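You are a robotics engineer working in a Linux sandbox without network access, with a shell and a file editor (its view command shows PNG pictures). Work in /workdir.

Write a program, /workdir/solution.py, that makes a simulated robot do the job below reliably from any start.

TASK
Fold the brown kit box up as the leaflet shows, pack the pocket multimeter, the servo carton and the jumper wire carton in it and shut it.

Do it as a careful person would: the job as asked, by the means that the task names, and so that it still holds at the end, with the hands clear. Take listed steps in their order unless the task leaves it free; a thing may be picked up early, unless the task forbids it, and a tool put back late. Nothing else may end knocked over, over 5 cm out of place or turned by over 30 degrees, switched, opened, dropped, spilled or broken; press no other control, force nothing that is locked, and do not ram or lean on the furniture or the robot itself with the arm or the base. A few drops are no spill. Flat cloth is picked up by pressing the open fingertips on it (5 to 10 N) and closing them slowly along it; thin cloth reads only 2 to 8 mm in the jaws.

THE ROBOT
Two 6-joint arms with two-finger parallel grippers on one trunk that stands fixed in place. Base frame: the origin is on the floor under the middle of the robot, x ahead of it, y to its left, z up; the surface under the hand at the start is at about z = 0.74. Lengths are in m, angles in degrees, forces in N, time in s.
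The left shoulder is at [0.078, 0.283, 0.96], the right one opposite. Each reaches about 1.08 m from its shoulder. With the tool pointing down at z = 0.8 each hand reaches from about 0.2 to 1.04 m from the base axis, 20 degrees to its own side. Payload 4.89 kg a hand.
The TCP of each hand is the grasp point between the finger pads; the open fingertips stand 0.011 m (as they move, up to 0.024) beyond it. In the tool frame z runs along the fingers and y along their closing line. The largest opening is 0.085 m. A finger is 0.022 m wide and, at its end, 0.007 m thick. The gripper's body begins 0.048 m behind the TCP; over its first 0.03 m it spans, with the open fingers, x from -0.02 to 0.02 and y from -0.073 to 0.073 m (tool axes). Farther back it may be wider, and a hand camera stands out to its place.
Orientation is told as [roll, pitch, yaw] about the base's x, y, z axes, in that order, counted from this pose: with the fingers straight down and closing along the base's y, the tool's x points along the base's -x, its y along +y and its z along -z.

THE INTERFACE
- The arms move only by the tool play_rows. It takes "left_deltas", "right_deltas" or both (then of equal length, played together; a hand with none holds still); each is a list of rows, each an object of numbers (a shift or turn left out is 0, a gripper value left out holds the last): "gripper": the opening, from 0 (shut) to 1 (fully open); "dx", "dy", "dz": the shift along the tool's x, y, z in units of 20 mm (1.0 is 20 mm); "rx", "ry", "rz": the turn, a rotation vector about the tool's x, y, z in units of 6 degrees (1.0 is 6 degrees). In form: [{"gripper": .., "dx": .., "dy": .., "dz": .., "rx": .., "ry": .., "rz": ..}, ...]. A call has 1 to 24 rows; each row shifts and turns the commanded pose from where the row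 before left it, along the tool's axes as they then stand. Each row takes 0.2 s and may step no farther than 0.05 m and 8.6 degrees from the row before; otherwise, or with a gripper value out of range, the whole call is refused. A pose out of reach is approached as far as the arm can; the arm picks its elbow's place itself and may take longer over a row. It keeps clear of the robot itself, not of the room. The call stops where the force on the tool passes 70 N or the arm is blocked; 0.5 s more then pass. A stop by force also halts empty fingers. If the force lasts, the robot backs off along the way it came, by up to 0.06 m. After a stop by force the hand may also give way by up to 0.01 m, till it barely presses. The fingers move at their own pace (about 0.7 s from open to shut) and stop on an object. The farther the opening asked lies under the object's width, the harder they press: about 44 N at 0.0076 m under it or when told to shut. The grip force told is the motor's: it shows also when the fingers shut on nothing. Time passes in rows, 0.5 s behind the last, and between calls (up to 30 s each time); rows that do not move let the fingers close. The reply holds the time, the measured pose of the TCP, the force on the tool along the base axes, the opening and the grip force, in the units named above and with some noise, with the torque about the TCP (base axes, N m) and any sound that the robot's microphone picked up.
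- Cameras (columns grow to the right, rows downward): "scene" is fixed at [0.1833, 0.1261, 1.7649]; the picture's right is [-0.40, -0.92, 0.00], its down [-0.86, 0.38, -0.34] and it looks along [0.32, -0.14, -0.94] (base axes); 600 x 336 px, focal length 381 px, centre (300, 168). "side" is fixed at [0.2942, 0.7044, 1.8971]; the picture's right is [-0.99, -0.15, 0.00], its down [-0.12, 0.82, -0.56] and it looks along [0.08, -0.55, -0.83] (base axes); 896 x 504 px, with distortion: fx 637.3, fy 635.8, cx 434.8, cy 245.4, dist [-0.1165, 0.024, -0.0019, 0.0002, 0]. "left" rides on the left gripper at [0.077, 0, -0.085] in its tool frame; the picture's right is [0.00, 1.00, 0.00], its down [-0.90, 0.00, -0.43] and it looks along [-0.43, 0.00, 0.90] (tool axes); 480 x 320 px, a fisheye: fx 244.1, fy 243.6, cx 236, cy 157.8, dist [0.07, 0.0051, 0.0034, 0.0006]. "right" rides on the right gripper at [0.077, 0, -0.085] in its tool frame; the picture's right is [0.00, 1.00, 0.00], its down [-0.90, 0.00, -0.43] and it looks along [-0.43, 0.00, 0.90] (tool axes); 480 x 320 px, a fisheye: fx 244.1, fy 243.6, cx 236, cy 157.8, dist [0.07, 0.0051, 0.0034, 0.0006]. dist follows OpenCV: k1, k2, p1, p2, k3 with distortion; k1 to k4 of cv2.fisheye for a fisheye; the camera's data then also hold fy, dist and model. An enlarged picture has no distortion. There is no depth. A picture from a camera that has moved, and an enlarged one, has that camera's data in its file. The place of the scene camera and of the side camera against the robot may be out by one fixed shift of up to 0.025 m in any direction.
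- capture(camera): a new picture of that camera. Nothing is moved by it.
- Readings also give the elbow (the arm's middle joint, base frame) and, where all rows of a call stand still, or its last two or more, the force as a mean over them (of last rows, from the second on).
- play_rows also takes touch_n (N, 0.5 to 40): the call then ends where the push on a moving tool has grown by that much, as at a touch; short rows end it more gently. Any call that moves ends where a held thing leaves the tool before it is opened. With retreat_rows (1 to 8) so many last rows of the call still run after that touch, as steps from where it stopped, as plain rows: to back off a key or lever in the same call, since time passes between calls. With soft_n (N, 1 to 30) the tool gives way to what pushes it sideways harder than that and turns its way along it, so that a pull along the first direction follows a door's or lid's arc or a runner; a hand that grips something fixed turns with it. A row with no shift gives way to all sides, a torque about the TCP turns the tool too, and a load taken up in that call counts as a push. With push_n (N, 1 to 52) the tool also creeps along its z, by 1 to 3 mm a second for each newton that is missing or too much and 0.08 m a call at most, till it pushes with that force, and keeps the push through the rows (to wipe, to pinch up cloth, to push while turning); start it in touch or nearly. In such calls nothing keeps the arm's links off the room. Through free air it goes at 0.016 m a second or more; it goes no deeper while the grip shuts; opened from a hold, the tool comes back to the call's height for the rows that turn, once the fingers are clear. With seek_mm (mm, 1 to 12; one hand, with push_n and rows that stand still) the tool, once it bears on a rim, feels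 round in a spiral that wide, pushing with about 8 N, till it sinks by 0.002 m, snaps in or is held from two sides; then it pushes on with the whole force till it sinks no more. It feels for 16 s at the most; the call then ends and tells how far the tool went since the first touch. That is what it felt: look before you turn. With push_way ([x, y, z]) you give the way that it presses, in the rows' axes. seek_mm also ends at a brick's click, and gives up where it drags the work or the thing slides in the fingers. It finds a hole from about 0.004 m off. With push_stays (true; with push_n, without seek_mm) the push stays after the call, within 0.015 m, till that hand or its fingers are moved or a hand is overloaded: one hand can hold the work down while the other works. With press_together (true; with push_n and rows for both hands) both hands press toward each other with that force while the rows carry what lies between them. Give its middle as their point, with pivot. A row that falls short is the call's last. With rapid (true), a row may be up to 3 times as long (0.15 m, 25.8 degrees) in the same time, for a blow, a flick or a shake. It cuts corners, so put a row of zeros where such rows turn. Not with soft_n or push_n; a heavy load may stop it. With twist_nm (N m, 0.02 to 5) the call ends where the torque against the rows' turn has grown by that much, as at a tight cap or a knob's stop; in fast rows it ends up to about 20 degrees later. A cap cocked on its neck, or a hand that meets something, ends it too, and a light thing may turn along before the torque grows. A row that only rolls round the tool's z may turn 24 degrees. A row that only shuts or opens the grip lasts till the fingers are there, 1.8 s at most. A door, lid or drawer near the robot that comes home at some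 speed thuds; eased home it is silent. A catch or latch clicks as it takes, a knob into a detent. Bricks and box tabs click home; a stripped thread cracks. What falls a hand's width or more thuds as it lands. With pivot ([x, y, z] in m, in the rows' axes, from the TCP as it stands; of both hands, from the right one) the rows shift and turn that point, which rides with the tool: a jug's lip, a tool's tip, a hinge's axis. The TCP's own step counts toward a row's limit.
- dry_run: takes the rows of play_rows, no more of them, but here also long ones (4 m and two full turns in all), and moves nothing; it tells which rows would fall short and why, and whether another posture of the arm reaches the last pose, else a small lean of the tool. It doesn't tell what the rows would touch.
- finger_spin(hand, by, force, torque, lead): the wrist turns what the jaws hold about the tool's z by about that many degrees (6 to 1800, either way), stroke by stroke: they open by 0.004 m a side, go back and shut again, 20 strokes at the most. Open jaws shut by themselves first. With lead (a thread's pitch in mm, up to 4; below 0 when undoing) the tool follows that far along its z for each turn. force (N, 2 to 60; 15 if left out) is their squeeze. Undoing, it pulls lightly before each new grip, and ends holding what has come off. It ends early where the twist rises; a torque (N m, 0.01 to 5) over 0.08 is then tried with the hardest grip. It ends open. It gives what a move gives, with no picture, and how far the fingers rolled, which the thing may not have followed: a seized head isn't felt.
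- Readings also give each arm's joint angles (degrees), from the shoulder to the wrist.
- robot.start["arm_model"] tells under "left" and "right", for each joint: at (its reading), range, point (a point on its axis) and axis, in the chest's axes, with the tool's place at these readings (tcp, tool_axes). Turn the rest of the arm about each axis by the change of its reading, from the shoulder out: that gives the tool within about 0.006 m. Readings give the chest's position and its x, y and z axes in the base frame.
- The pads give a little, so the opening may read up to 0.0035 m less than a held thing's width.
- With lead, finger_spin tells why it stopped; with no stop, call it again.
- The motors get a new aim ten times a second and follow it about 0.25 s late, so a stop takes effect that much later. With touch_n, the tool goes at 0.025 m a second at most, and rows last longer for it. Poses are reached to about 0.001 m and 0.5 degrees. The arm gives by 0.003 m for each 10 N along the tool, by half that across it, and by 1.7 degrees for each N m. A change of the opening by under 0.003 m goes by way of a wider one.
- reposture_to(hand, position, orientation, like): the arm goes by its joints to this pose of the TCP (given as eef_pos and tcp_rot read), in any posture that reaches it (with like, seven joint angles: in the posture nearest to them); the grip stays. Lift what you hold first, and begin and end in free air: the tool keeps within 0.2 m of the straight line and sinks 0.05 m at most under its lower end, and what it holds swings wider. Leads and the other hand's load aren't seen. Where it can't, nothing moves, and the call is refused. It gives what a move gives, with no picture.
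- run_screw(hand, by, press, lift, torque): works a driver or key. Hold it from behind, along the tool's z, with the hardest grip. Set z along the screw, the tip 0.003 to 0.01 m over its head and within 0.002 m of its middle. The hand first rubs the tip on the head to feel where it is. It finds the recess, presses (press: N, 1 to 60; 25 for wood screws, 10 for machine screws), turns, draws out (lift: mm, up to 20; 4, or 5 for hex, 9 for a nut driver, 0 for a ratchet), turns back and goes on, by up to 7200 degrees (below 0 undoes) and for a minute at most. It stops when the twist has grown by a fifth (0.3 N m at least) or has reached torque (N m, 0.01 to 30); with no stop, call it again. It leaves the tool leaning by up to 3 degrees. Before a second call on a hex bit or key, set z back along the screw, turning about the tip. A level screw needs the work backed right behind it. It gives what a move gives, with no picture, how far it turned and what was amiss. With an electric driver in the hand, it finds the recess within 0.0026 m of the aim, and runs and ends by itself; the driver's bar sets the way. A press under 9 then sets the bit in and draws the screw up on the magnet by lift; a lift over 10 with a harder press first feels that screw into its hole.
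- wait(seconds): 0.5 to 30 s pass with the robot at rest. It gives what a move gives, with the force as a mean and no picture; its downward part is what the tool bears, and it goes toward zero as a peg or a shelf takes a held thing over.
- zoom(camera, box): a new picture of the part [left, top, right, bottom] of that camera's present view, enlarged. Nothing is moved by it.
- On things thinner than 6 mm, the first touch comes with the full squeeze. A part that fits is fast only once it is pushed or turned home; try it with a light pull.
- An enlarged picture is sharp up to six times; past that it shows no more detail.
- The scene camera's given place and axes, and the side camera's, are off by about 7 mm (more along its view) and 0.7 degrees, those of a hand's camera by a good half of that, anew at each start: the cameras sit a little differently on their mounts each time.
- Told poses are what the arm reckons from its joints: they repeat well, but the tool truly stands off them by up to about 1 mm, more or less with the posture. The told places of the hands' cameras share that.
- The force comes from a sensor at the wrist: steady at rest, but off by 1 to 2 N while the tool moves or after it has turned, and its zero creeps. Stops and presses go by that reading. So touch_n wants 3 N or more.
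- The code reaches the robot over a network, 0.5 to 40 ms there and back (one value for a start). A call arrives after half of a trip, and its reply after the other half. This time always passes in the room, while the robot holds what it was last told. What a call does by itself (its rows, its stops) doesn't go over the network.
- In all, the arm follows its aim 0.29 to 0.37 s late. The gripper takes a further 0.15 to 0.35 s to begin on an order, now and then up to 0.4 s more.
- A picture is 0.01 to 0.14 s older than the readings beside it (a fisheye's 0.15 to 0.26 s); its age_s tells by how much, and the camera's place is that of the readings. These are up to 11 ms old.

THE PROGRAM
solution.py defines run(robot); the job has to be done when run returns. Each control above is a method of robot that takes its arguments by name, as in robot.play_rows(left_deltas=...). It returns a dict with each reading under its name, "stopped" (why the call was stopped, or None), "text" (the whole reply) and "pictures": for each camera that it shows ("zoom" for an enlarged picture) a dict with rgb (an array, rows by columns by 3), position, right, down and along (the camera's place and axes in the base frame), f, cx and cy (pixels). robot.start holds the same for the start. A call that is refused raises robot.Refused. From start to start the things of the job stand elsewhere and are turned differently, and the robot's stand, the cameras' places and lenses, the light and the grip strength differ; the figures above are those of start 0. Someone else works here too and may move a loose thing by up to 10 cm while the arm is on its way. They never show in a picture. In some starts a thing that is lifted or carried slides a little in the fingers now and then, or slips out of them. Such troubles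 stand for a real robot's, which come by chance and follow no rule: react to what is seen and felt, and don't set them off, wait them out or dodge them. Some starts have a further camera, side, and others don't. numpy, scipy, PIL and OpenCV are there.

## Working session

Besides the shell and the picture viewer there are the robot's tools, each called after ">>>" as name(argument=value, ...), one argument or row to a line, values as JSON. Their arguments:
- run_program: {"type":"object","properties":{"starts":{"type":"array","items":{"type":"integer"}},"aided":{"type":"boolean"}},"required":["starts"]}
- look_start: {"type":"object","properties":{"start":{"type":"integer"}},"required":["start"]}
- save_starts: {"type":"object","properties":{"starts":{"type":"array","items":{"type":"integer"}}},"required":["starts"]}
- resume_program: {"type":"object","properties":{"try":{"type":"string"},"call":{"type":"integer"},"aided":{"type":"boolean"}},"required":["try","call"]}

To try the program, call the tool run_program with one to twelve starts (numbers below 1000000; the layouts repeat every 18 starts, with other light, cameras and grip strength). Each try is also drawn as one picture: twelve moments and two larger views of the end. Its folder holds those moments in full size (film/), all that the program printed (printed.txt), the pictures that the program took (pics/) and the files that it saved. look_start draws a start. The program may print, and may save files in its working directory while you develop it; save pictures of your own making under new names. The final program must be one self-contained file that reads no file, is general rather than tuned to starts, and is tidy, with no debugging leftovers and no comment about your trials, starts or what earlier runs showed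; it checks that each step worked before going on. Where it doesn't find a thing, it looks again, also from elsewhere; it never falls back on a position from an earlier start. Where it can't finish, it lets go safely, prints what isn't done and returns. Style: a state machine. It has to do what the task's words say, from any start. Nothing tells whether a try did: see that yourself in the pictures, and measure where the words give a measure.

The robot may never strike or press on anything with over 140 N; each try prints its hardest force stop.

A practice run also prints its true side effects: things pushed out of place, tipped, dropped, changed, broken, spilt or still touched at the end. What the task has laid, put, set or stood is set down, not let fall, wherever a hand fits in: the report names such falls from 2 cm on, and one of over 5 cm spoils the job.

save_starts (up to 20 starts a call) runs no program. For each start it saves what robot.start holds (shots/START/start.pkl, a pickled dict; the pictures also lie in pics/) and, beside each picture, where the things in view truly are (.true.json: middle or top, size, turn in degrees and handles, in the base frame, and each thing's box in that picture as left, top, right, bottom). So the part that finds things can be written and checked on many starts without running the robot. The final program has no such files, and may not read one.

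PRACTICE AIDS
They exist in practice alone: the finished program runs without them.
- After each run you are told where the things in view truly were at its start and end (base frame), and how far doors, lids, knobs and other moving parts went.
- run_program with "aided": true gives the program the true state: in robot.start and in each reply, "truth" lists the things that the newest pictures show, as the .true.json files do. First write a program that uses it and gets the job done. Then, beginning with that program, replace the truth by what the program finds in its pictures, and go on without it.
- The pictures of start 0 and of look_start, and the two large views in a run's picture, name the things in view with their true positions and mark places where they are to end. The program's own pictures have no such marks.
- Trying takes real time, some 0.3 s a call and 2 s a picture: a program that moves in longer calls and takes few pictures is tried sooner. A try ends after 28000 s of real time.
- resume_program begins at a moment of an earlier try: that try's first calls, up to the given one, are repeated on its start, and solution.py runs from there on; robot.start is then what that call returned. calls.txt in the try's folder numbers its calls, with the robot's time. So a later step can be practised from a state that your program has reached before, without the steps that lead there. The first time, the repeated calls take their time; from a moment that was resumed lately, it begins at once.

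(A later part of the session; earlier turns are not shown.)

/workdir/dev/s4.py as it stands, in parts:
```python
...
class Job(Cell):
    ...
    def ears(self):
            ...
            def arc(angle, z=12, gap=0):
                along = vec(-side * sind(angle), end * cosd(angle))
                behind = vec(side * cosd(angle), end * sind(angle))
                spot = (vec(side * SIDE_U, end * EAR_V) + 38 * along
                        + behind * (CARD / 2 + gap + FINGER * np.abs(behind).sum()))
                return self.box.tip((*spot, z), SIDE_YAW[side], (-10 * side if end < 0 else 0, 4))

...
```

```bash
cd /workdir/dev; cat job1.py
```

```text
CARD = 3.0
SIDE_U, EAR_V, WALL = 101.5, 78.0, 48.0
class Job(Dev):
    def raised(self, hand, z):
        w = self.hands.aim[hand]
        return w._replace(pos=vec(*w.pos[:2], max(w.pos[2], self.box.origin[2] + z)))
    def hold(self, hand, u, v, over=80):
        s = 1 if hand == LEFT else -1
        R = tool(-90 * s, lean_v=35 * s); at = lambda z: self.box.tip((u, v, z), R, (11, 0))
        self.hands.one(hand, [self.raised(hand, over), at(over), at(12)])
        self.hands.one(hand, [self.box.tip((u - 1.5, v, -10), R, (11, 0))], step=5); self.show(hand, 'hold')
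    def place(self):
        H = self.hands; self.box = b = self.truebox()
        goal = Frame(*self.goal, 740, 0)
        def grip(f, s, z): return f.tip((0, 165 if s > 0 else -190, z), tool(-90 * s, lean_v=-10 if s < 0 else 10), (11, 0))
        H.move([self.raised(LEFT, 300)._replace(width=0)], [self.raised(RIGHT, 330)._replace(width=0)])
        H.move([grip(b, 1, 300), grip(b, 1, 15)], [grip(b, -1, 300), grip(b, -1, 15)])
        H.move([grip(b, 1, -2)], [grip(b, -1, -2)], step=4)
        fs = [Frame(*(b.origin + (goal.origin - b.origin) * k), b.yaw * (1 - k)) for k in np.linspace(0, 1, 10)[1:]]
        H.move([grip(f, 1, -2) for f in fs], [grip(f, -1, -2) for f in fs]); self.box = goal; self.show(LEFT); self.show(RIGHT)
        H.move([grip(goal, 1, 10), grip(goal, 1, 120)], [grip(goal, -1, 10), grip(goal, -1, 120)])
        H.call('capture', camera='scene'); self.box = self.truebox()
    def side(self, s):
        H = self.hands; v = 20
        def T(x, z, lean=0): return self.box.tip((s * (SIDE_U + x), v, z), tool(0, lean_v=lean), (s * 11, 0))
        H.move([self.raised(LEFT, 110), T(54, 90), T(54, 6)])
        H.move([T(54, 0.3), T(42, 0.3)], step=3)
        H.move([T(42 * cosd(a), 42 * sind(a) + 0.3) for a in range(5, 46, 5)]); self.show(LEFT, 'pried')
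        def arc(a):
            lean = np.interp(a, [50, 90], [0, 12])
            if a <= 90:
                r = WALL - np.interp(a, [30, 60], [4, 1.5])
                return T(r * cosd(a) + 1.5 * sind(a), 1.5 + r * sind(a) - 8, lean)
            return T(39 * cosd(a) + 1.5 * sind(a), 1.5 + 39 * sind(a) - 1.5 * cosd(a), lean)
        H.move([T(45, 32), T(55, 25), T(55, 8)], step=12)
        H.move([arc(a) for a in (20, 20, 27, 34, 41, 48, 55, 62, 70, 80, 90, 100, 110, 120, 130, 140, 147, 154, 160)], step=7)
        H.call('wait', seconds=10); self.show(LEFT, 'over')
        H.move([arc(a) for a in (140, 125, 110, 95)] + [T(15, 45, 12), T(15, 90, 12)], step=15); self.show(LEFT, 'done')
    def sides(self):
        self.hold(RIGHT, 0, -10); self.hands.call('capture', camera=RIGHT)
        self.side(-1); self.hands.move([self.box.tip((0, 70, 100), tool(0, lean_v=8))]); self.side(1)
    def ear(self, s, e, top=170):
        H = self.hands; lean = 4
        def arc(a, z=12, gap=0):
            d = vec(-s * sind(a), e * cosd(a)); n = vec(-s * cosd(a), -e * sind(a))
            c = vec(s * SIDE_U, e * EAR_V) + 38 * d - n * (1.5 + gap + 11 * abs(n[0]) + 11 * abs(n[1]))
            return self.box.tip((*c, z), tool(0, lean_v=lean))
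        H.move([self.raised(LEFT, 90), arc(-40, 70, 8), arc(-40, 12, 8)])
        H.move([arc(a) for a in np.linspace(-40, top, 16)], step=12); self.show(LEFT, 'ear')
        H.move([arc(a) for a in np.linspace(top, 70, 6)] + [arc(60, 12, 5), arc(60, 70, 5)], step=20); self.show(LEFT, 'done')
    def front_ears(self):
        self.hold(RIGHT, 0, -50, 30); self.hands.call('capture', camera=RIGHT)
        self.ear(1, 1); self.ear(-1, 1)
    def back_ears(self):
        self.hold(RIGHT, 0, -175, 40); self.hands.call('capture', camera=RIGHT)
        self.ear(-1, -1); self.hands.move([self.box.tip((0, -50, 90), tool(0, lean_v=8))]); self.ear(1, -1)
    def front(self):
        H = self.hands
        def T(v, z, lean=0): return self.box.tip((0, v, z), tool(90, lean_v=lean), (11, 0))
        H.move([self.raised(LEFT, 110), T(188, 110)])
        self.hold(RIGHT, 0, -40, 90); H.call('capture', camera=LEFT); self.box = self.truebox()
        H.move([T(188, 6)])
        H.move([T(188, 0.3), T(174.5, 0.3)], step=3)
        H.move([T(132 + 42.5 * cosd(a), 0.3 + 42.5 * sind(a)) for a in np.linspace(4, 42, 9)], step=10); self.show(LEFT, 'pried')
        H.move([T(175, 30), T(188, 25), T(188, 2.5, 5)], step=12); self.show(LEFT, 'off')
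        def arc(a):
            lean = np.interp(a, [5, 25], [5, 35]); r = np.interp(a, [5, 25, 60, 90], [95, 96, 97, 97]); d = np.interp(a, [5, 25], [6, 10])
            return T(81.5 + r * cosd(a) + 1.5 * sind(a) - d * sind(lean), r * sind(a) - d * cosd(lean), lean)
        for a0, a1 in ((5, 25), (25, 60), (60, 90)):
            H.move([arc(a) for a in np.linspace(a0, a1, 7)], step=10); self.show(LEFT, f'up {a1}')
        def inner(b):
            r = 36; v, z = 81.5 - 6.6 * sind(b / 2), 49.7 + 6.6 * cosd(b / 2)
            return T(v - r * sind(b) + 1.5 * cosd(b), z + r * cosd(b) + 1.5 * sind(b), np.interp(b, [30, 100], [35, 5]))
        for b0, b1 in ((0, 30), (30, 55), (55, 80), (80, 105)):
            H.move([inner(b) for b in np.linspace(b0, b1, 4)], step=10); self.show(LEFT, f'bend {b1}')
        H.call('wait', seconds=6); self.show(LEFT, 'held')
        H.move([inner(b) for b in (90, 70, 50, 30)] + [T(110, 110, 35)], step=15); self.show(LEFT, 'released')
    def roll(self):
        H = self.hands
        def T(v, z, lean, w=85): return self.box.tip((0, v, z), tool(0, lean_v=lean), (0, w / 2), w)
        H.move([T(135, 100, 45), T(130, 40, 48), T(112, 27, 48)]); self.show(LEFT, 'near')
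        H.move([T(95, 31, 48), T(80, 32, 48)], step=6); self.show(LEFT, 'stop')
        press = H.aim[RIGHT]
        for z, lean, w in ((32, 46, 50), (31, 26, 42), (27, 8, 34), (18, 0, 34), (9, 0, 34), (9, 0, 26), (9, 4, 18), (9, 6, 10), (9, 4, 0)):
            way = T(80.5 + max(0, 20 - w) / 4 + max(0, 28 - z) / 12, z, lean, w)
            for k in range(3):
                if H.move([way, way, way], [press], step=7, swing=5): break
            self.show(LEFT, f'roll {w} grip {H.reading["left_gripper_force"]}')
            if abs(H.pose(LEFT).width - w) > 4: H.call('wait', seconds=1); self.show(LEFT, f'again {w} grip {H.reading["left_gripper_force"]}')
        self.snap('side', (0, 70, 25), 70)
        w = H.aim[LEFT]; H.move([w._replace(width=70)] * 5); H.move([self.raised(LEFT, 150)]); H.call('capture', camera=LEFT); self.show(LEFT, 'released')
    def look(self, hand, at, frm, zoom=40):
        H = self.hands
        d = vec(*at) - vec(*frm); d /= np.linalg.norm(d)
        right = np.cross(d, vec(0, 0, 1)); right /= np.linalg.norm(right); down = np.cross(d, right)
        C = np.array([[0, 1, 0], [-0.902, 0, -0.431], [-0.431, 0, 0.902]]).T
        R = self.box.rot @ np.array([right, down, d]).T @ C.T
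        H.one(hand, [Way(self.box.world(frm) - R @ vec(77, 0, -85), R, H.aim[hand].width)])
        H.call('zoom', camera=hand, box=[236 - int(1.5 * zoom), 158 - zoom, 236 + int(1.5 * zoom), 158 + zoom])
    def seat(self):
        H = self.hands
        def T(u, v, z): return self.box.tip((u, v, z), tool(0, lean_v=0), (0, 0), 0)
        H.move([T(0, 74, 130), T(0, 74, 60)])
        for z in (50, 47, 44, 41):
            H.move([T(0, 74, z)] * 2, step=4); self.show(LEFT, f'press {z}'); print({k: v for k, v in H.reading.items() if 'left' not in k and 'right' not in k and 'chest' not in k and k != 'text'})
        H.move([T(0, 74, 130)]); self.show(LEFT, 'off')
        H.move([], [self.raised(RIGHT, 130)])
        H.move([], [Way(self.box.world((0, -250, 250)), self.box.rot @ tool(90), 0)])
        H.move([self.box.tip((0, 0, 170), tool(-90), (0, 0), 85)])
        self.look(LEFT, (55, 74, 3), (55, -70, 170), 40)
    def fine(self): return ' '.join('%s=%.1f' % (n, self.now(n)) for n in ('front wall', 'wall top', 'inner wall'))
    def pinch(self):
        H = self.hands
        def T(u, v, z, lean, w): return self.box.tip((u, v, z), tool(0, lean_v=lean), (0, 0), w)
        H.move([T(0, 78, 130, 0, 30), T(0, 78, 70, 0, 30), T(0, 78, 8, 0, 30)])
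        for lean in (0, -3, -6):
            H.move([T(0, 78, 8, lean, 0)] * 8); self.show(LEFT, f'pinch {lean} grip {H.reading["left_gripper_force"]}'); print(self.fine())
            H.call('wait', seconds=2); print(self.fine())
        w = H.aim[LEFT]; H.move([w._replace(width=40)] * 5); H.move([self.raised(LEFT, 150)]); H.call('capture', camera=LEFT); self.show(LEFT, 'released'); print(self.fine())
    def seat(self):
        H = self.hands
        def T(u, v, z): return self.box.tip((u, v, z), tool(-90), (0, 0), 0)
        H.move([T(0, 79, 130), T(0, 79, 60)])
        for z in (50, 47, 44, 41, 38):
            H.move([T(0, 79, z)] * 2, step=4); self.show(LEFT, f'press {z}'); print(self.fine())
        H.move([T(0, 74, 130)]); self.show(LEFT, 'off'); print(self.fine())
    def back(self):
        H = self.hands
        def T(v, z, lean=0): return self.box.tip((0, -v, z), tool(-90, lean_v=-lean), (11, 0))
        H.move([], [self.raised(RIGHT, 110)]); H.move([], [self.box.tip((0, -329, 110), tool(0)), T(329, 110)])
        H.call('capture', camera=LEFT); self.box = self.truebox()
        self.hold(LEFT, 0, -5, 90)
        H.move([], [T(329, 6)])
        f0 = H.force(RIGHT) @ self.box.rot
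        H.move([], [T(329, 0.3), T(319, 0.3), T(319, 0.3), T(319, 0.3)], step=3); self.show(RIGHT, 'preload')
        r = 319 - 81.5 + (-(H.force(RIGHT) @ self.box.rot - f0)[1] - 10) * 0.33; print('r', r)
        for a0, a1 in ((0, 15), (15, 30), (30, 45)):
            H.move([], [T(81.5 + r * cosd(a), 0.3 + r * sind(a)) for a in np.linspace(a0, a1, 6)], step=15); H.call('capture', camera='side'); self.show(RIGHT, 'pried')
        H.move([], [T(81.5 + r * cosd(a), 0.3 + r * sind(a)) for a in (38, 31, 24)] + [T(330, 100), T(335, 60, 35)], step=20); H.call('capture', camera='side'); self.show(RIGHT, 'off')
        def arc(a):
            lean = np.interp(a, [3, 15], [5, 35]); r = np.interp(a, [3, 15, 60, 90], [233, 233, 230, 228]); d = np.interp(a, [3, 15], [6, 16])
            return T(81.5 + r * cosd(a) + 1.5 * sind(a) - d * sind(lean), r * sind(a) - d * cosd(lean), lean)
        for a0, a1 in ((17, 40), (40, 65), (65, 90), (90, 105)):
            H.move([], [arc(a) for a in np.linspace(a0, a1, 7)], step=20); H.call('capture', camera='side'); self.show(RIGHT, f'up {a1}')
        H.call('wait', seconds=5); self.show(RIGHT, 'held')
        H.move([], [arc(a) for a in (90, 75, 60, 50, 40)] + [T(330, 170, 35)], step=30); H.call('capture', camera='scene'); self.show(RIGHT, 'released')
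    def flip(self, hand, hinge, out, depth, yaw, top, dwell, lean0=(0, 0), lean1=(0, 0), name=''):
        H = self.hands; hinge, out = vec(*hinge), vec(*out)
        face = -11 * np.sign(tool(yaw)[:2, 0] @ out)
        def T(x, z, k=0): return self.box.tip((*(hinge + out * x), z), tool(yaw, *(vec(*lean0) * (1 - k) + vec(*lean1) * k)), (face, 0))
        low = 0.3 + 7 * abs(sind(np.hypot(*lean0)))
        H.one(hand, [self.raised(hand, 110), T(depth + 6, 90), T(depth + 6, 6)])
        H.one(hand, [T(depth + 6, low), T(depth - 6, low)], step=3); self.show(hand, 'preload')
        H.one(hand, [T((depth - 6) * cosd(a), (depth - 6) * sind(a) + low) for a in range(5, 46, 5)]); self.show(hand, 'pried')
        def arc(a):
            k = np.interp(a, [50, 90], [0, 1])
            if a <= 90:
                r = depth - np.interp(a, [30, 60], [4, 1.5])
                return T(r * cosd(a) + 1.5 * sind(a), 1.5 + r * sind(a) - 8, k)
            return T((depth - 9) * cosd(a) + 1.5 * sind(a), 1.5 + (depth - 9) * sind(a) - 1.5 * cosd(a), k)
        H.one(hand, [T(depth - 3, 0.67 * depth), T(depth + 7, 0.5 * depth), T(depth + 7, 7)], step=12)
        H.one(hand, [arc(a) for a in (20, 20, 27, 34, 41, 48, 55, 62, 70, 80, 90, *np.linspace(100, top, 1 + int((top - 100) / 8)))], step=7)
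        if dwell: H.call('wait', seconds=dwell)
        H.call('capture', camera=hand); self.show(hand, 'over')
        H.one(hand, [arc(a) for a in np.linspace(top, 95, 4)] + [T(25, depth - 3, 1), T(25, 90, 1)], step=15); H.call('capture', camera=hand); self.show(hand, 'done')
    def hold2(self, hand, u, v, yaw, lean, over=80):
        R = tool(yaw, *lean); spot = (11 * np.sign(-R[2, 0]), 0); at = lambda z: self.box.tip((u, v, z), R, spot)
        self.hands.one(hand, [self.raised(hand, over), at(over), at(12)])
        self.hands.one(hand, [self.box.tip((u - 1.5, v, -10), R, spot)], step=5); self.show(hand, 'hold')
    def wings(self):
        H = self.hands
        H.call('capture', camera=LEFT); self.box = self.truebox()
        H.move([], [self.raised(RIGHT, 110)]); H.move([], [self.box.tip((0, -250, 110), tool(90))])
        H.move([self.box.tip((60, 0, 130), tool(-90))])
        w = H.aim[LEFT]; H.move([self.box.tip((0, 78, 130), tool(-180), width=30), self.box.tip((0, 78, 20), tool(-180), width=30)])
        H.move([self.box.tip((0, 78, 20), tool(-180))] * 6)
        self.box = Frame(*self.goal2, 740, 0)
        H.move([self.box.tip((0, 78, 21), tool(-180))], step=20)
        H.move([self.box.tip((0, 78, 21), tool(-180), width=30)] * 4); H.move([self.box.tip((0, 78, 120), tool(-180), width=30), self.box.tip((0, 0, 120), tool(-180), width=0)])
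        H.call('capture', camera=LEFT); self.show(LEFT, 'moved')
        if not hasattr(self, 'fake'): self.box = self.truebox()
        self.hold2(RIGHT, 40, -255, 90, (30, 0), 100)
        self.flip(LEFT, (-97, -190), (-1, 0), 40, -180, 162, 8, lean0=(0, 10), lean1=(0, 12))
    def wing2(self):
        H = self.hands
        H.move([self.box.tip((0, -50, 110), tool(-90))])
        self.hold(LEFT, -20, -165, 110)
        H.move([], [self.raised(RIGHT, 110), self.box.tip((100, -280, 110), tool(0))])
        self.flip(RIGHT, (97, -245), (1, 0), 40, 0, 162, 8, lean1=(0, -12))
    def flap(self):
        H = self.hands
        H.move([], [self.box.tip((60, -330, 110), tool(90))])
        self.flip(RIGHT, (0, -282.5), (0, -1), 40, 90, 115, 0)
    def see(self, tag, hand=RIGHT):
        self.hands.call('capture', camera='scene'); self.show(hand, tag)
    def lift(self):
        H = self.hands
        H.move([self.raised(LEFT, 110)]); self.hold(LEFT, 0, -5, 110)
        if not hasattr(self, 'fake'): H.call('capture', camera='scene'); self.box = self.truebox()
        def T(a, w, pull=0, up=0):
            lean = np.interp(a, [15, 90], [0, 35]); r = 201 + pull
            return self.box.tip((0, -81.5 - r * cosd(a) + 12 * sind(lean), 1.5 + up + r * sind(a) + 12 * cosd(lean)), tool(0, lean_v=lean), (0, 0), w)
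        H.move([], [T(0, 60, 8, 80), T(0, 60, 8)])
        H.move([], [T(0, 0)] * 8); self.show(RIGHT, 'pinched')
        for a0, a1 in ((0, 30), (30, 60), (60, 90)):
            H.move([], [T(a, 0, 1.5) for a in np.linspace(a0, a1, 7)[1:]], step=20); self.see(f'up {a1}')
        H.call('wait', seconds=5)
        H.move([], [T(a, 0, 0) for a in (80, 70, 60, 52)], step=25); self.see('back')
        H.move([], [T(52, 60)] * 4 + [T(52, 60, 0, 60)]); self.see('released')
    def shut(self):
        H = self.hands
        def F(v, z, lean=35): return self.box.tip((0, v, z), tool(-90, lean_v=lean), (-11, 0))
        def P(v, z, lean, w=60): return self.box.tip((0, v, z), tool(0, lean_v=-lean), (0, w / 2), w)
        def lid(b, l, s, lean, off=1.5):
            d = b + l
            return P(-81.5 - 48.2 * cosd(b) - s * cosd(d) - off * sind(d), 1.5 + 48.2 * sind(b) + s * sind(d) - off * cosd(d), lean)
        H.move([self.raised(LEFT, 110), F(95, 90), F(95, 30), F(84, 30)])
        H.move([], [P(-290, 200, 30), P(-270, 130, 55), lid(40, 0, 135, 55)]); self.see('behind')
        H.move([], [lid(b, 0, 135, 55, 6) for b in (50, 60, 70, 80, 90)], step=20); self.see('upright')
        H.move([], [lid(90, 10, 100, 60, 5), lid(90, 20, 55, 65, 3)], step=15); self.see('slid')
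        for l in (35, 50, 62, 72):
            s = 50; top = vec(s * sind(l) - 1.5 * cosd(l), s * cosd(l) + 1.5 * sind(l))
            lean = np.degrees(np.arccos((top[0] + 1.5) / 60))
            H.move([], [lid(90, l, s, lean)], step=8); self.see(f'lid {l} lean {lean:.0f}')
        def flap(l, f, d=22):
            a = 90 - l; g = a - f
            return F(-81.5 + 152.8 * cosd(a) + d * cosd(g) - 1.5 * sind(g), 49.7 + 152.8 * sind(a) + d * sind(g) + 1.5 * cosd(g))
        H.move([F(110, 45), F(110, 85), flap(72, 45, 30)], step=20); self.see('at flap', LEFT)
        H.move([flap(72, f) for f in (60, 75, 90, 100, 108)], step=6); self.see('flap in', LEFT)
        H.move([flap(80, 100)], [lid(90, 80, 50, 33)], step=4); self.see('down', LEFT)
        H.move([F(95, 65), F(85, 110), F(58, 100, 15)], step=20); self.see('clear', LEFT)
        H.move([F(58, 50, 15)], step=8); self.see('pressed', LEFT)
        H.call('wait', seconds=8); self.see('held', LEFT)
        H.move([], [P(-70, 90, 33), P(-150, 170, 20)]); self.see('right off')
        H.move([F(58, 60, 15), F(120, 170, 15)]); self.see('left off', LEFT)
        H.call('wait', seconds=10); self.see('later', LEFT)
    def slide(self):
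        H = self.hands
        H.call('capture', camera=LEFT); self.box = self.truebox()
        H.move([], [self.raised(RIGHT, 110)]); H.move([], [self.box.tip((0, -250, 110), tool(90))])
        H.move([self.box.tip((0, 78, 130), tool(-180), width=30), self.box.tip((0, 78, 20), tool(-180), width=30)])
        H.move([self.box.tip((0, 78, 20), tool(-180))] * 6)
        self.box = Frame(*self.goal2, 740, 0)
        H.move([self.box.tip((0, 78, 21), tool(-180))], step=20)
        H.move([self.box.tip((0, 78, 21), tool(-180), width=30)] * 4); H.move([self.box.tip((0, 78, 120), tool(-180), width=30), self.box.tip((0, 0, 120), tool(-90), width=0)])
        H.call('capture', camera=LEFT); self.show(LEFT, 'moved')
        if not hasattr(self, 'fake'): self.box = self.truebox()
    def back(self):
        H = self.hands
        def T(x, z): return self.box.tip((0, -282.5 - x, z), tool(90), (-11, 0))
        H.move([], [T(46, 110)])
        self.hold(LEFT, 0, -190, 110)
        H.move([], [T(46, 6)]); H.move([], [T(46, 0.3), T(34, 0.3)], step=3)
        H.move([], [T(34 * cosd(a), 34 * sind(a) + 0.3) for a in range(5, 46, 5)]); self.show(RIGHT, 'pried')
        def G(v, z, lean, w): return self.box.tip((0, v, z), tool(0, lean_v=lean), (0, -w / 2), w)
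        H.move([], [T(37, 27), T(50, 27), T(50, 60), G(-345, 60, -45, 30)])
        H.move([self.raised(LEFT, 110)]); self.hold(LEFT, 0, -5, 110); H.call('capture', camera=RIGHT); self.show(RIGHT, 'ready')
        H.move([], [G(-335, 7, -45, 30)]); H.move([], [G(-312, 6.5, -45, 30), G(-296, 11, -45, 30)], step=6); self.show(RIGHT, 'under')
        def C(a, pull=0):
            lean = np.interp(a, [0, 90], [-45, 20]); r = 201 + pull
            return self.box.tip((0, -81.5 - r * cosd(a) + 17 * sind(lean), 1.5 + r * sind(a) + 17 * cosd(lean)), tool(0, lean_v=lean), (0, 0), 0)
        H.move([], [G(-296, 11, -45, 15)] * 3 + [C(0)] * 5); self.see('pinched')
        for a0, a1 in ((0, 30), (30, 60), (60, 92)):
            H.move([], [C(a, 1.5) for a in np.linspace(a0, a1, 7)[1:]], step=20); self.see(f'up {a1}')
        for a0, a1 in ((92, 40), (40, 15), (15, 0)):
            H.move([], [C(a, 1) for a in np.linspace(a0, a1, 5)[1:]], step=25); self.see(f'down {a1}')
        H.call('wait', seconds=6); self.see('flat')
        H.move([self.raised(LEFT, 40)], step=8); H.move([self.raised(LEFT, 160)]); self.see('base free')
        H.call('wait', seconds=5); self.see('base free')
```

```bash
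cd /workdir/runs; ls 037_start10 037_start10/film 037_start10/pics; cat 037_start10/printed.txt; cat 037_start14/printed.txt; sed -n 44,60p 037_start10/calls.txt
```

```text
037_start10:
calls.txt
film
film.png
looks.pkl
pics
printed.txt
solution.py
states.pkl

037_start10/film:
00_0s.png
01_13s.png
02_21s.png
03_34s.png
04_47s.png
05_52s.png
06_68s.png
07_73s.png
08_84s.png
09_101s.png
10_106s.png
11_116s.png

037_start10/pics:
000_left.json
000_left.png
000_right.json
000_right.png
000_scene.json
000_scene.png
000_side.json
000_side.png
004_left.json
004_left.png
005_right.json
005_right.png
009_left.json
009_left.png
010_right.json
010_right.png
014_left.json
014_left.png
015_right.json
015_right.png
024_left.json
024_left.png
030_left.json
030_left.png
045_left.json
045_left.png
060_left.json
060_left.png
066_left.json
066_left.png
== survey call=0 t=0.0
== square call=13 t=12.6
[20] l box 404,-260,-1.4 m0.93 err [-0.3  0.8] 0.4 
== sides call=20 t=29.5
[25] l box 405,-259,-1.4 m0.92 err [-0.6  0.3] 0.4 
[35] l box 406,-260,-1.7 m0.89 err [-0.5 -0.2] -0.3 sideN=90/90 earNf=-24/-23
[45] l box 406,-260,-1.6 m0.88 err [-0.3  0.3] -0.4 sideF=88/88 earFf=-18/-18
== ears call=45 t=101.6
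[50] l box 407,-260,-1.7 m0.93 err [-0.9  0.4] -0.3 
   NOTE 52 ['stopped in row 13 (right hand): the force on the tool passed its limit at 70 N (the readings are from after the stop); the commanded pose is now the measured one']
SETBACK a move was stopped: stopped in row 13 (right hand): the force on the tool passed its limit at 70 N (the readings are from after the stop); the commanded pose is now the measured one
[52] setback l[  72.8 -102.4   20.3] e[0. 0. 0.] w0.0 r[  -2.7 -162.9    9.5] e[0. 0. 0.] w0.0 earFb=22 sideF=94
== survey call=0 t=0.0
== square call=13 t=13.8
[20] l box 355,-172,0.3 m0.85 err [-1.1  0.7] -0.3 
== sides call=20 t=30.7
[25] l box 355,-172,0.2 m0.84 err [-1.2  0.5] -0.2 
[35] l box 357,-172,-0.1 m0.86 err [-1.1  0.7] 0.1 sideN=93/92 earNf=-33/-33
[45] l box 357,-172,0.0 m0.87 err [-0.9  0.7] -0.0 sideF=92/92 earFf=-32/-32
== ears call=45 t=104.0
[50] l box 356,-171,-0.0 m0.82 err [-1.4 -0.7] 0.0 
   NOTE 52 ['stopped in row 13 (right hand): the force on the tool passed its limit at 70 N (the readings are from after the stop); the commanded pose is now the measured one']
SETBACK a move was stopped: stopped in row 13 (right hand): the force on the tool passed its limit at 70 N (the readings are from after the stop); the commanded pose is now the measured one
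[52] setback l[  74.9 -103.2   19.1] e[0. 0. 0.] w0.0 r[  -0.9 -164.7    9.1] e[0. 0. 0.] w0.0 earFb=19 sideF=96
44 101.6 s wait
45 101.6 s capture
46 104.6 s play_rows
47 106.2 s play_rows
48 107.6 s play_rows
49 108.6 s wait
50 108.7 s capture
51 113.2 s play_rows
52 116.2 s play_rows
```

View /workdir/runs/037_start10/film.png

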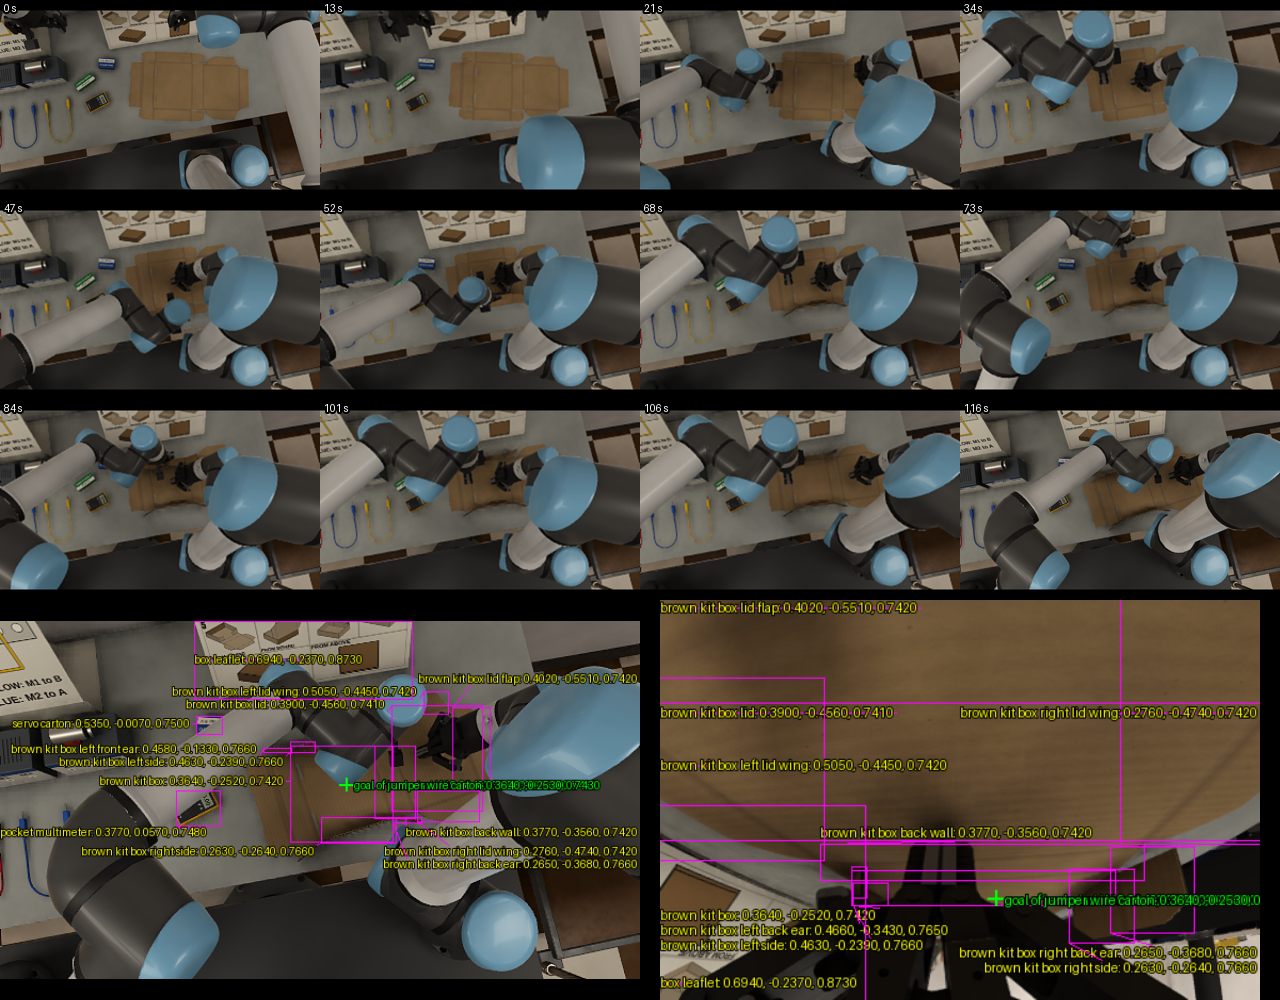

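```bash
cd /workdir/dev; cat fake2.py; sed -i 's/SIDE_YAW\[side\], (-10 \* side if end < 0 else 0, 4))/SIDE_YAW[side], (0, 4))/' s4.py; time python3 fake2.py 0 3 7 10 14 2>&1 | tail -40
```

```text
"""Kinematic stand-in: runs solution.py's motions and reports reach, joint limits and clearances per step."""
import glob, sys, os, pickle, runpy, io, contextlib, numpy as np
sys.path.insert(0, '/workdir/dev')
import arm
from arm import *
class Fake:
    class Refused(Exception): pass
    def __init__(s, n):
        st = pickle.load(open(f'/workdir/shots/{n}/start.pkl', 'rb')); s.lay = layouts()[n]
        s.cmd = {h: (np.array(st[h + '_eef_pos']), rpy(*st[h + '_tcp_rot'])) for h in (L, Rt)}
        s.q = {h: np.array(st[h + '_joint angles'])[IDX] for h in (L, Rt)}; s.w = {L: 0.085, Rt: 0.085}; s.t = 0; s.stat = {}; s.step = ''; s.n = 0
        s.start = dict(st, truth=list(s.lay.values()))
        lf = s.lay.get('box leaflet'); s.leaf = (lf['centre'][0] - 0.0965, lf['centre'][1]) if lf else (0.704, -0.3)
    def reply(s):
        r = dict(stopped=None, text='', time_s=round(s.t, 1), pictures={})
        for h in (L, Rt):
            p, R = s.cmd[h]
            r.update({h + '_eef_pos': list(p), h + '_tcp_rot': list(Rot.from_matrix(R @ R0).as_euler('xyz', degrees=True)), h + '_wrist_force': [0, 0, 0], h + '_width': max(s.w[h], 0.008), h + '_elbow': [0, 0, 1.3], h + '_ft_torque': [0, 0, 0], h + '_gripper_force': 0})
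        return r
    def where(s):
        b = s.job.box
        return '' if b is None else ''.join(' %s[%.0f,%.0f,%.0f y%.0f]' % (h[0], *b.local(1000 * (s.cmd[h][0] + 0.023 * s.cmd[h][1][:, 2])), Rot.from_matrix(s.cmd[h][1] @ R0).as_euler('YXZ', degrees=True)[2]) for h in (L, Rt))
    def low(s, k, v, what):
        d = s.stat.setdefault(s.step, {})
        if k not in d or v < d[k][0]: d[k] = (v, what + (s.where() if k in ('gap', 'lim', 'self', 'leaf', 'table', 'trunk') and v < BAD[k] else ''), s.n)
    def play_rows(s, left_deltas=None, right_deltas=None, **kw):
        s.n += 1; D = {h: d for h, d in ((L, left_deltas), (Rt, right_deltas)) if d}
        for i in range(len(list(D.values())[0])):
            for h, d in D.items():
                r = d[i]; p, R = s.cmd[h]
                p = p + R @ V(*[r.get(k, 0) for k in ('dx', 'dy', 'dz')]) * 0.02
                R = R @ Rot.from_rotvec(np.radians(V(*[r.get(k, 0) for k in ('rx', 'ry', 'rz')]) * 6)).as_matrix()
                s.cmd[h] = p, R; s.w[h] = r.get('gripper', s.w[h] / 0.085) * 0.085
                q = ik(h, p, R, s.q[h])
                if q is None: s.low('lim', -99, h + ' no ik'); continue
                s.low('jump', -np.abs(q - s.q[h]).max(), h[0] + str(np.abs(q - s.q[h]).argmax()))
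                s.q[h] = q; m = limits(h, q); s.low('lim', m.min(), h[0] + str(m.argmin()))
                C = caps(h, q, s.w[h])
                for k, (a, b, rad) in C.items():
                    P = a + np.linspace(0, 1, 6)[:, None] * (b - a)
                    if k not in ('fa', 'fb'): s.low('table', 1000 * (P[:, 2].min() - rad - 0.74), h[0] + k)
                    if k != 'upper':
                        s.low('trunk', 1000 * (np.hypot(np.maximum(P[:, 0] - 0.14, 0), np.maximum(P[:, 2] - 0.80, 0)).min() - rad), h[0] + k)
                    Q = P - V(s.leaf[0], s.leaf[1], 0.74); t = np.clip(Q[:, 0] * 0.454 + Q[:, 2] * 0.891, 0, 0.297)
                    s.low('leaf', 1000 * (np.sqrt((Q[:, 0] - t * 0.454) ** 2 + (Q[:, 2] - t * 0.891) ** 2 + np.maximum(np.abs(Q[:, 1]) - 0.21, 0) ** 2).min() - rad), h[0] + k)
                for k in ('w2', 'w3', 'cam', 'kn', 'box'):
                    for j in ('upper', 'fore'):
                        if (k, j) != ('w2', 'fore'): s.low('self', 1000 * (segd(*C[k][:2], *C[j][:2]) - C[k][2] - C[j][2]), h[0] + k + '-' + j)
            A, B = caps(L, s.q[L], s.w[L]), caps(Rt, s.q[Rt], s.w[Rt])
            a = np.array([c[0] + np.linspace(0, 1, 12)[:, None] * (c[1] - c[0]) for c in A.values()]); b = np.array([c[0] + np.linspace(0, 1, 12)[:, None] * (c[1] - c[0]) for c in B.values()])
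            d = np.linalg.norm(a[:, None, :, None] - b[None, :, None, :], axis=-1).min((2, 3)) - np.array([c[2] for c in A.values()])[:, None] - np.array([c[2] for c in B.values()])
            i_, j_ = np.unravel_index(d.argmin(), d.shape); s.low('gap', 1000 * d.min(), list(A)[i_] + '-' + list(B)[j_])
            s.t += 0.2
        s.t += 0.5
        return s.reply()
    def wait(s, seconds): s.n += 1; s.t += seconds; return s.reply()
    def capture(s, **kw): s.n += 1; return dict(text='', pictures={L: None, Rt: None})
    zoom = capture
BAD = dict(lim=5, gap=30, table=8, leaf=15, trunk=15, self=25, jump=-25)
def check(n, verbose=False):
    os.chdir('/tmp'); G = {}
    for part in sorted(glob.glob('/workdir/dev/s[1-5].py')): exec(compile(open(part).read(), part, 'exec'), G)
    f = Fake(n); Frame, Sighting = G['Frame'], G['Sighting']
    fr = lambda t, d=0: Frame(1000 * t['centre'][0], 1000 * t['centre'][1], G['wrap'](t['yaw'] + d))
    class V_:
        def __init__(s, hand): s.hand = hand
    class J(G['Job']):
        def pictures(s, *hands): s.hands.wait(0.5); f.pics += len(hands); return [V_(h) for h in hands]
        def read_box(s, view, scan): return Sighting(s.box, s.folds, 1, {})
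        def note(s, tag): s.hands.clicks = 2
        def find_loose(s, item, views): return s.items.get(item) or fr(f.lay[item.name])
    G['learn_colours'] = lambda v: (1, 1); G['search_box'] = lambda *a: fr(f.lay['brown kit box'], 180)
    G['fit_box'] = lambda v, b, *a, **k: Sighting(b, {}, 1, {})
    G['free_depth'] = lambda *a: 1000 * f.leaf[0] - 2 * abs(f.lay.get('box leaflet', {'yaw': -90})['yaw'] + 90)
    f.pics = 0; j = f.job = J(f); state = 'survey'
    if os.path.exists('/workdir/dev/fakehook.py'): exec(open('/workdir/dev/fakehook.py').read(), globals() | locals())
    while hasattr(j, state or ''):
        f.step = state; state = getattr(j, state)()
    out = []
    for st, d in f.stat.items():
        bad = [f'{k}={v[0]:.0f}({v[1]}@{v[2]})' for k, v in d.items() if verbose or v[0] < BAD[k]]
        if bad: out.append(f'{st}: ' + ' '.join(bad))
    return f'{n} ({j.workplace.x:.0f},{j.workplace.y:.0f},{j.box.y:.0f}) t={f.t:.0f} calls={f.n} pics={f.pics}' + ('\n   ' if verbose else ' | ').join([''] + out)
if __name__ == '__main__':
    ns = [int(a) for a in sys.argv[1:] if a.isdigit()]
    from multiprocessing import Pool
    with Pool(2) as P:
        for r in P.starmap(check, [(n, '-v' in sys.argv) for n in ns], 1): print(r)
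0 (426,-130,-30) t=416 calls=194 pics=30
3 (378,-211,-99) t=406 calls=188 pics=29 | ears: gap=-6(w3-upper l[-146,-89,55 y178] r[51,-179,-8 y88]@49)
7 (454,-184,-96) t=406 calls=188 pics=29
10 (397,-259,-167) t=406 calls=188 pics=29 | ears: gap=-11(w2-upper l[-146,-89,55 y178] r[51,-179,-8 y88]@49) | wings: gap=24(w2-upper l[-154,-190,24 y-180] r[60,-205,-10 y90]@160)
14 (352,-172,-35) t=407 calls=188 pics=29 | ears: gap=0(w3-upper l[-146,-89,55 y180] r[51,-179,-8 y90]@49)
real	0m13.151s
user	0m21.733s
sys	0m0.670s
```

```bash
cd /workdir/dev; cat scan.py arm.py; python3 fake2.py $(seq 0 17) 2>&1 | cut -c1-150
```

```text
import sys, itertools, numpy as np
from arm import *
G = {}; exec(open('/workdir/dev/lib2.py').read().split('import sys, types')[0], G)
tool, Frame = G['tool'], G['Frame']
def seed(h, yaw):
    q = home(h).copy(); q[5] += -yaw if SGN < 0 else yaw; return q
q0 = home(L).copy(); R0_ = fk(L, q0)[1]; q0[5] += 10; SGN = np.sign(Rot.from_matrix(fk(L, q0)[1] @ R0_.T).as_rotvec()[2])
def info(h, way, yaw, leafx):
    q = ik(h, way.pos / 1000, way.rot, seed(h, yaw))
    if q is None: return None
    C = caps(h, q, way.width / 1000); m = {'lim': 3 * (limits(h, q).min() - 5)}
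    pts = np.array([c[0] + np.linspace(0, 1, 8)[:, None] * (c[1] - c[0]) for c in C.values()]); rad = np.array([c[2] for c in C.values()])
    m['table'] = 1000 * (pts[:-2, :, 2].min(1) - rad[:-2] - 0.74).min() - 8
    m['trunk'] = 1000 * (np.hypot(np.maximum(pts[1:, :, 0] - 0.14, 0), np.maximum(pts[1:, :, 2] - 0.80, 0)).min(1) - rad[1:]).min() - 15
    Q = pts - V(leafx / 1000, 0, 0.74); t = np.clip(Q[..., 0] * 0.454 + Q[..., 2] * 0.891, 0, 0.297)
    m['leaf'] = 1000 * (np.hypot(Q[..., 0] - t * 0.454, Q[..., 2] - t * 0.891).min(1) - rad).min() - 15
    m['self'] = min(1000 * (segd(*C[k][:2], *C[j][:2]) - C[k][2] - C[j][2]) for k in ('w2', 'w3', 'cam', 'kn', 'box') for j in ('upper', 'fore') if (k, j) != ('w2', 'fore')) - 25
    k = min(m, key=m.get)
    return m[k], k, pts.reshape(-1, 3), np.repeat(rad, 8)
def gap(a, b): return 1000 * (np.linalg.norm(a[2][:, None] - b[2][None], axis=-1) - a[3][:, None] - b[3][None]).min() - 30
def scan(x, y, s, worker):
    box = Frame(x, y, 740, 0); holder = L if worker == Rt else Rt; Ws, Hs = [], []
    for yaw, lean, v in itertools.product((0, 180 if worker == Rt else -180), (-25, -12, 0, 12, 25), (-190, -255)):
        R = tool(yaw, lean_v=lean); I = [info(worker, box.tip((s * u, v, z), R), yaw, x + 215) for u, z in ((157, 0), (70, 14))]
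        if all(I) and min(i[0] for i in I) > -30: Ws.append(((yaw, lean, v), I))
    for yaw, az, u, v in itertools.product((-90, 0, 90), (-135, -90, -45, 0, 45, 90, 135, 180), (-s * 40,), (-165, -260)):
        R = tool(yaw, 30 * np.cos(np.radians(az)), 30 * np.sin(np.radians(az))); i = info(holder, box.tip((u, v, 8), R), yaw, x + 215)
        if i and i[0] > -10: Hs.append(((yaw, az, u, v), i))
    best = max(((min(h[0], *(i[0] for i in I), *(gap(i, h) for i in I)), w, k) for w, I in Ws for k, h in Hs), default=(-99,))
    return f'x={x} y={y} {"far " if s > 0 else "near"} {worker:5s} {best[0]:.0f} {best[1:]}'
if __name__ == '__main__':
    from multiprocessing import Pool
    with Pool(2) as P:
        for r in P.starmap(scan, [(x, y, s, w) for s in (-1, 1) for w in (L, Rt) for x in (346, 382, 475) for y in (-240, -160, -60)]): print(r)
import pickle, numpy as np
from lib1 import *
ST = pickle.load(open('/workdir/shots/0/start.pkl', 'rb'))
AM = ST['arm_model']; CH = V(0, 0, 0.96); IDX = [0, 1, 3, 4, 5, 6]
def fk(h, q):
    m = AM[h]; R = np.eye(3); t = np.zeros(3); P = []; A = []
    for i, a in zip(IDX, q):
        p = R @ np.array(m['point'][i]) + t; ax = R @ np.array(m['axis'][i]); P.append(p + CH); A.append(ax)
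        Q = rot(ax, a - m['at'][i]); R = Q @ R; t = Q @ (t - p) + p
    return R @ np.array(m['tcp']) + t + CH, R @ np.array(m['tool_axes']).T, np.array(P), np.array(A)
def home(h): return np.array(AM[h]['at'])[IDX]
def ik(h, p, R, q=None):
    q = home(h) if q is None else np.array(q)
    for it in range(100):
        x, X, P, A = fk(h, q)
        e = np.r_[p - x, Rot.from_matrix(R @ X.T).as_rotvec()]
        if np.abs(e).max() < 2e-4: return q
        J = np.vstack([np.cross(A, x - P).T, A.T])
        d = np.degrees(J.T @ np.linalg.solve(J @ J.T + 1e-4 * np.eye(6), e)); q = q + d * min(1, 15 / np.abs(d).max())
    return None
def limits(h, q):
    r = np.array(AM[h]['range'])[IDX]; return np.minimum(q - r[:, 0], r[:, 1] - q)
def unit(v): return v / np.linalg.norm(v)
def caps(h, q, w=0.0):
    x, X, P, A = fk(h, q); sh, el, w1, w2, fl = P[1], P[2], P[3], P[4], P[5]
    w3 = x - X[:, 2] * 0.242; a1 = unit(w2 - w1); a2 = unit(w3 - w2); T = lambda *v: x + X @ V(*v)
    k = 0.05 + w * 0.15
    return dict(upper=(sh, el + a1 * 0.131, 0.05), elbow=(el + a1 * 0.02, el + a1 * 0.14, 0.055), fore=(el, w1, 0.038), w1=(w1 - a1 * 0.02, w1 + a1 * 0.12, 0.04),
                w2=(w2 - a2 * 0.01, w2 + a2 * 0.11, 0.04), w3=(T(0, 0, -0.262), T(0, 0, -0.125), 0.04), cam=(T(0.081, -0.01, -0.098), T(0.081, 0.01, -0.098), 0.018),
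                box=(T(-0.04, 0, -0.108), T(-0.04, 0, -0.092), 0.022), kn=(T(0, -k, -0.065), T(0, k, -0.065), 0.018),
                fa=(T(0, w / 2 + 0.003, 0.012 - w * 0.15), T(0, w / 2 + 0.012, -0.03), 0.012), fb=(T(0, -w / 2 - 0.003, 0.012 - w * 0.15), T(0, -w / 2 - 0.012, -0.03), 0.012))
def segd(a, b, c, d):
    s = np.linspace(0, 1, 15)[:, None]; P = a + s * (b - a); v = d - c
    t = np.clip((P - c) @ v / (v @ v), 0, 1)[:, None]; return np.linalg.norm(P - c - t * v, axis=1).min()
def clear(ql, qr, wl=0, wr=0):
    A, B = caps(L, ql, wl), caps(Rt, qr, wr)
    return min((round(segd(*A[i][:2], *B[j][:2]) - A[i][2] - B[j][2], 3), i, j) for i in A for j in B)
def layouts():
    import json, glob
    out = []
    for s in range(18):
        th = {}
        for f in glob.glob(f'/workdir/shots/{s}/pics/*.true.json'):
            for t in json.load(open(f))['things']: th[t['name']] = t
        out.append(th)
    return out
if __name__ == '__main__':
    class B(Bot):
        def __init__(s): s.c = V(0.416, -0.117, 0.74); s.W = rz(-18)
    b = B()
    ql = ik(L, *b.tip(0.051, 0, -0.0103, rpy(0, 0, -179.9))); qr = ik(Rt, *b.tip(-0.1354, 0, 0.042, rpy(0, 0, 0)))
    print(ql, qr, clear(ql, qr, 0.085))
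    ql = ik(L, *b.tip(0.0, 0.03, 0.0064, rx(-20) @ rpy(0, 0, -90))); qr = ik(Rt, *b.tip(-0.0803, -0.03, 0.0215, rpy(0, 0, 0)))
    print(ql, qr, clear(ql, qr, 0.0))
0 (426,-130,-30) t=416 calls=194 pics=30
1 (409,-130,-30) t=407 calls=188 pics=29
2 (398,-130,-30) t=416 calls=194 pics=30
3 (378,-211,-99) t=406 calls=188 pics=29 | ears: gap=-6(w3-upper l[-146,-89,55 y178] r[51,-179,-8 y88]@49)
4 (436,-240,-109) t=416 calls=194 pics=30 | ears: gap=25(w2-upper l[-146,-89,55 y178] r[51,-179,-8 y88]@55)
5 (370,-198,-73) t=416 calls=194 pics=30 | ears: gap=-6(w3-upper l[-146,-89,55 y-179] r[51,-179,-8 y91]@55)
6 (444,-162,-75) t=407 calls=188 pics=29
7 (454,-184,-96) t=406 calls=188 pics=29
8 (475,-130,-30) t=406 calls=188 pics=29
9 (475,-130,-30) t=406 calls=188 pics=29
10 (397,-259,-167) t=406 calls=188 pics=29 | ears: gap=-11(w2-upper l[-146,-89,55 y178] r[51,-179,-8 y88]@49) | wings: gap=24(w2-upper l[-154,-190,24 
11 (466,-132,-42) t=399 calls=182 pics=28
12 (416,-195,-109) t=416 calls=194 pics=30
13 (475,-130,-30) t=407 calls=188 pics=29
14 (352,-172,-35) t=407 calls=188 pics=29 | ears: gap=0(w3-upper l[-146,-89,55 y180] r[51,-179,-8 y90]@49)
15 (475,-218,-97) t=407 calls=188 pics=29
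16 (420,-186,-61) t=407 calls=188 pics=29
17 (446,-130,-30) t=406 calls=188 pics=29
```

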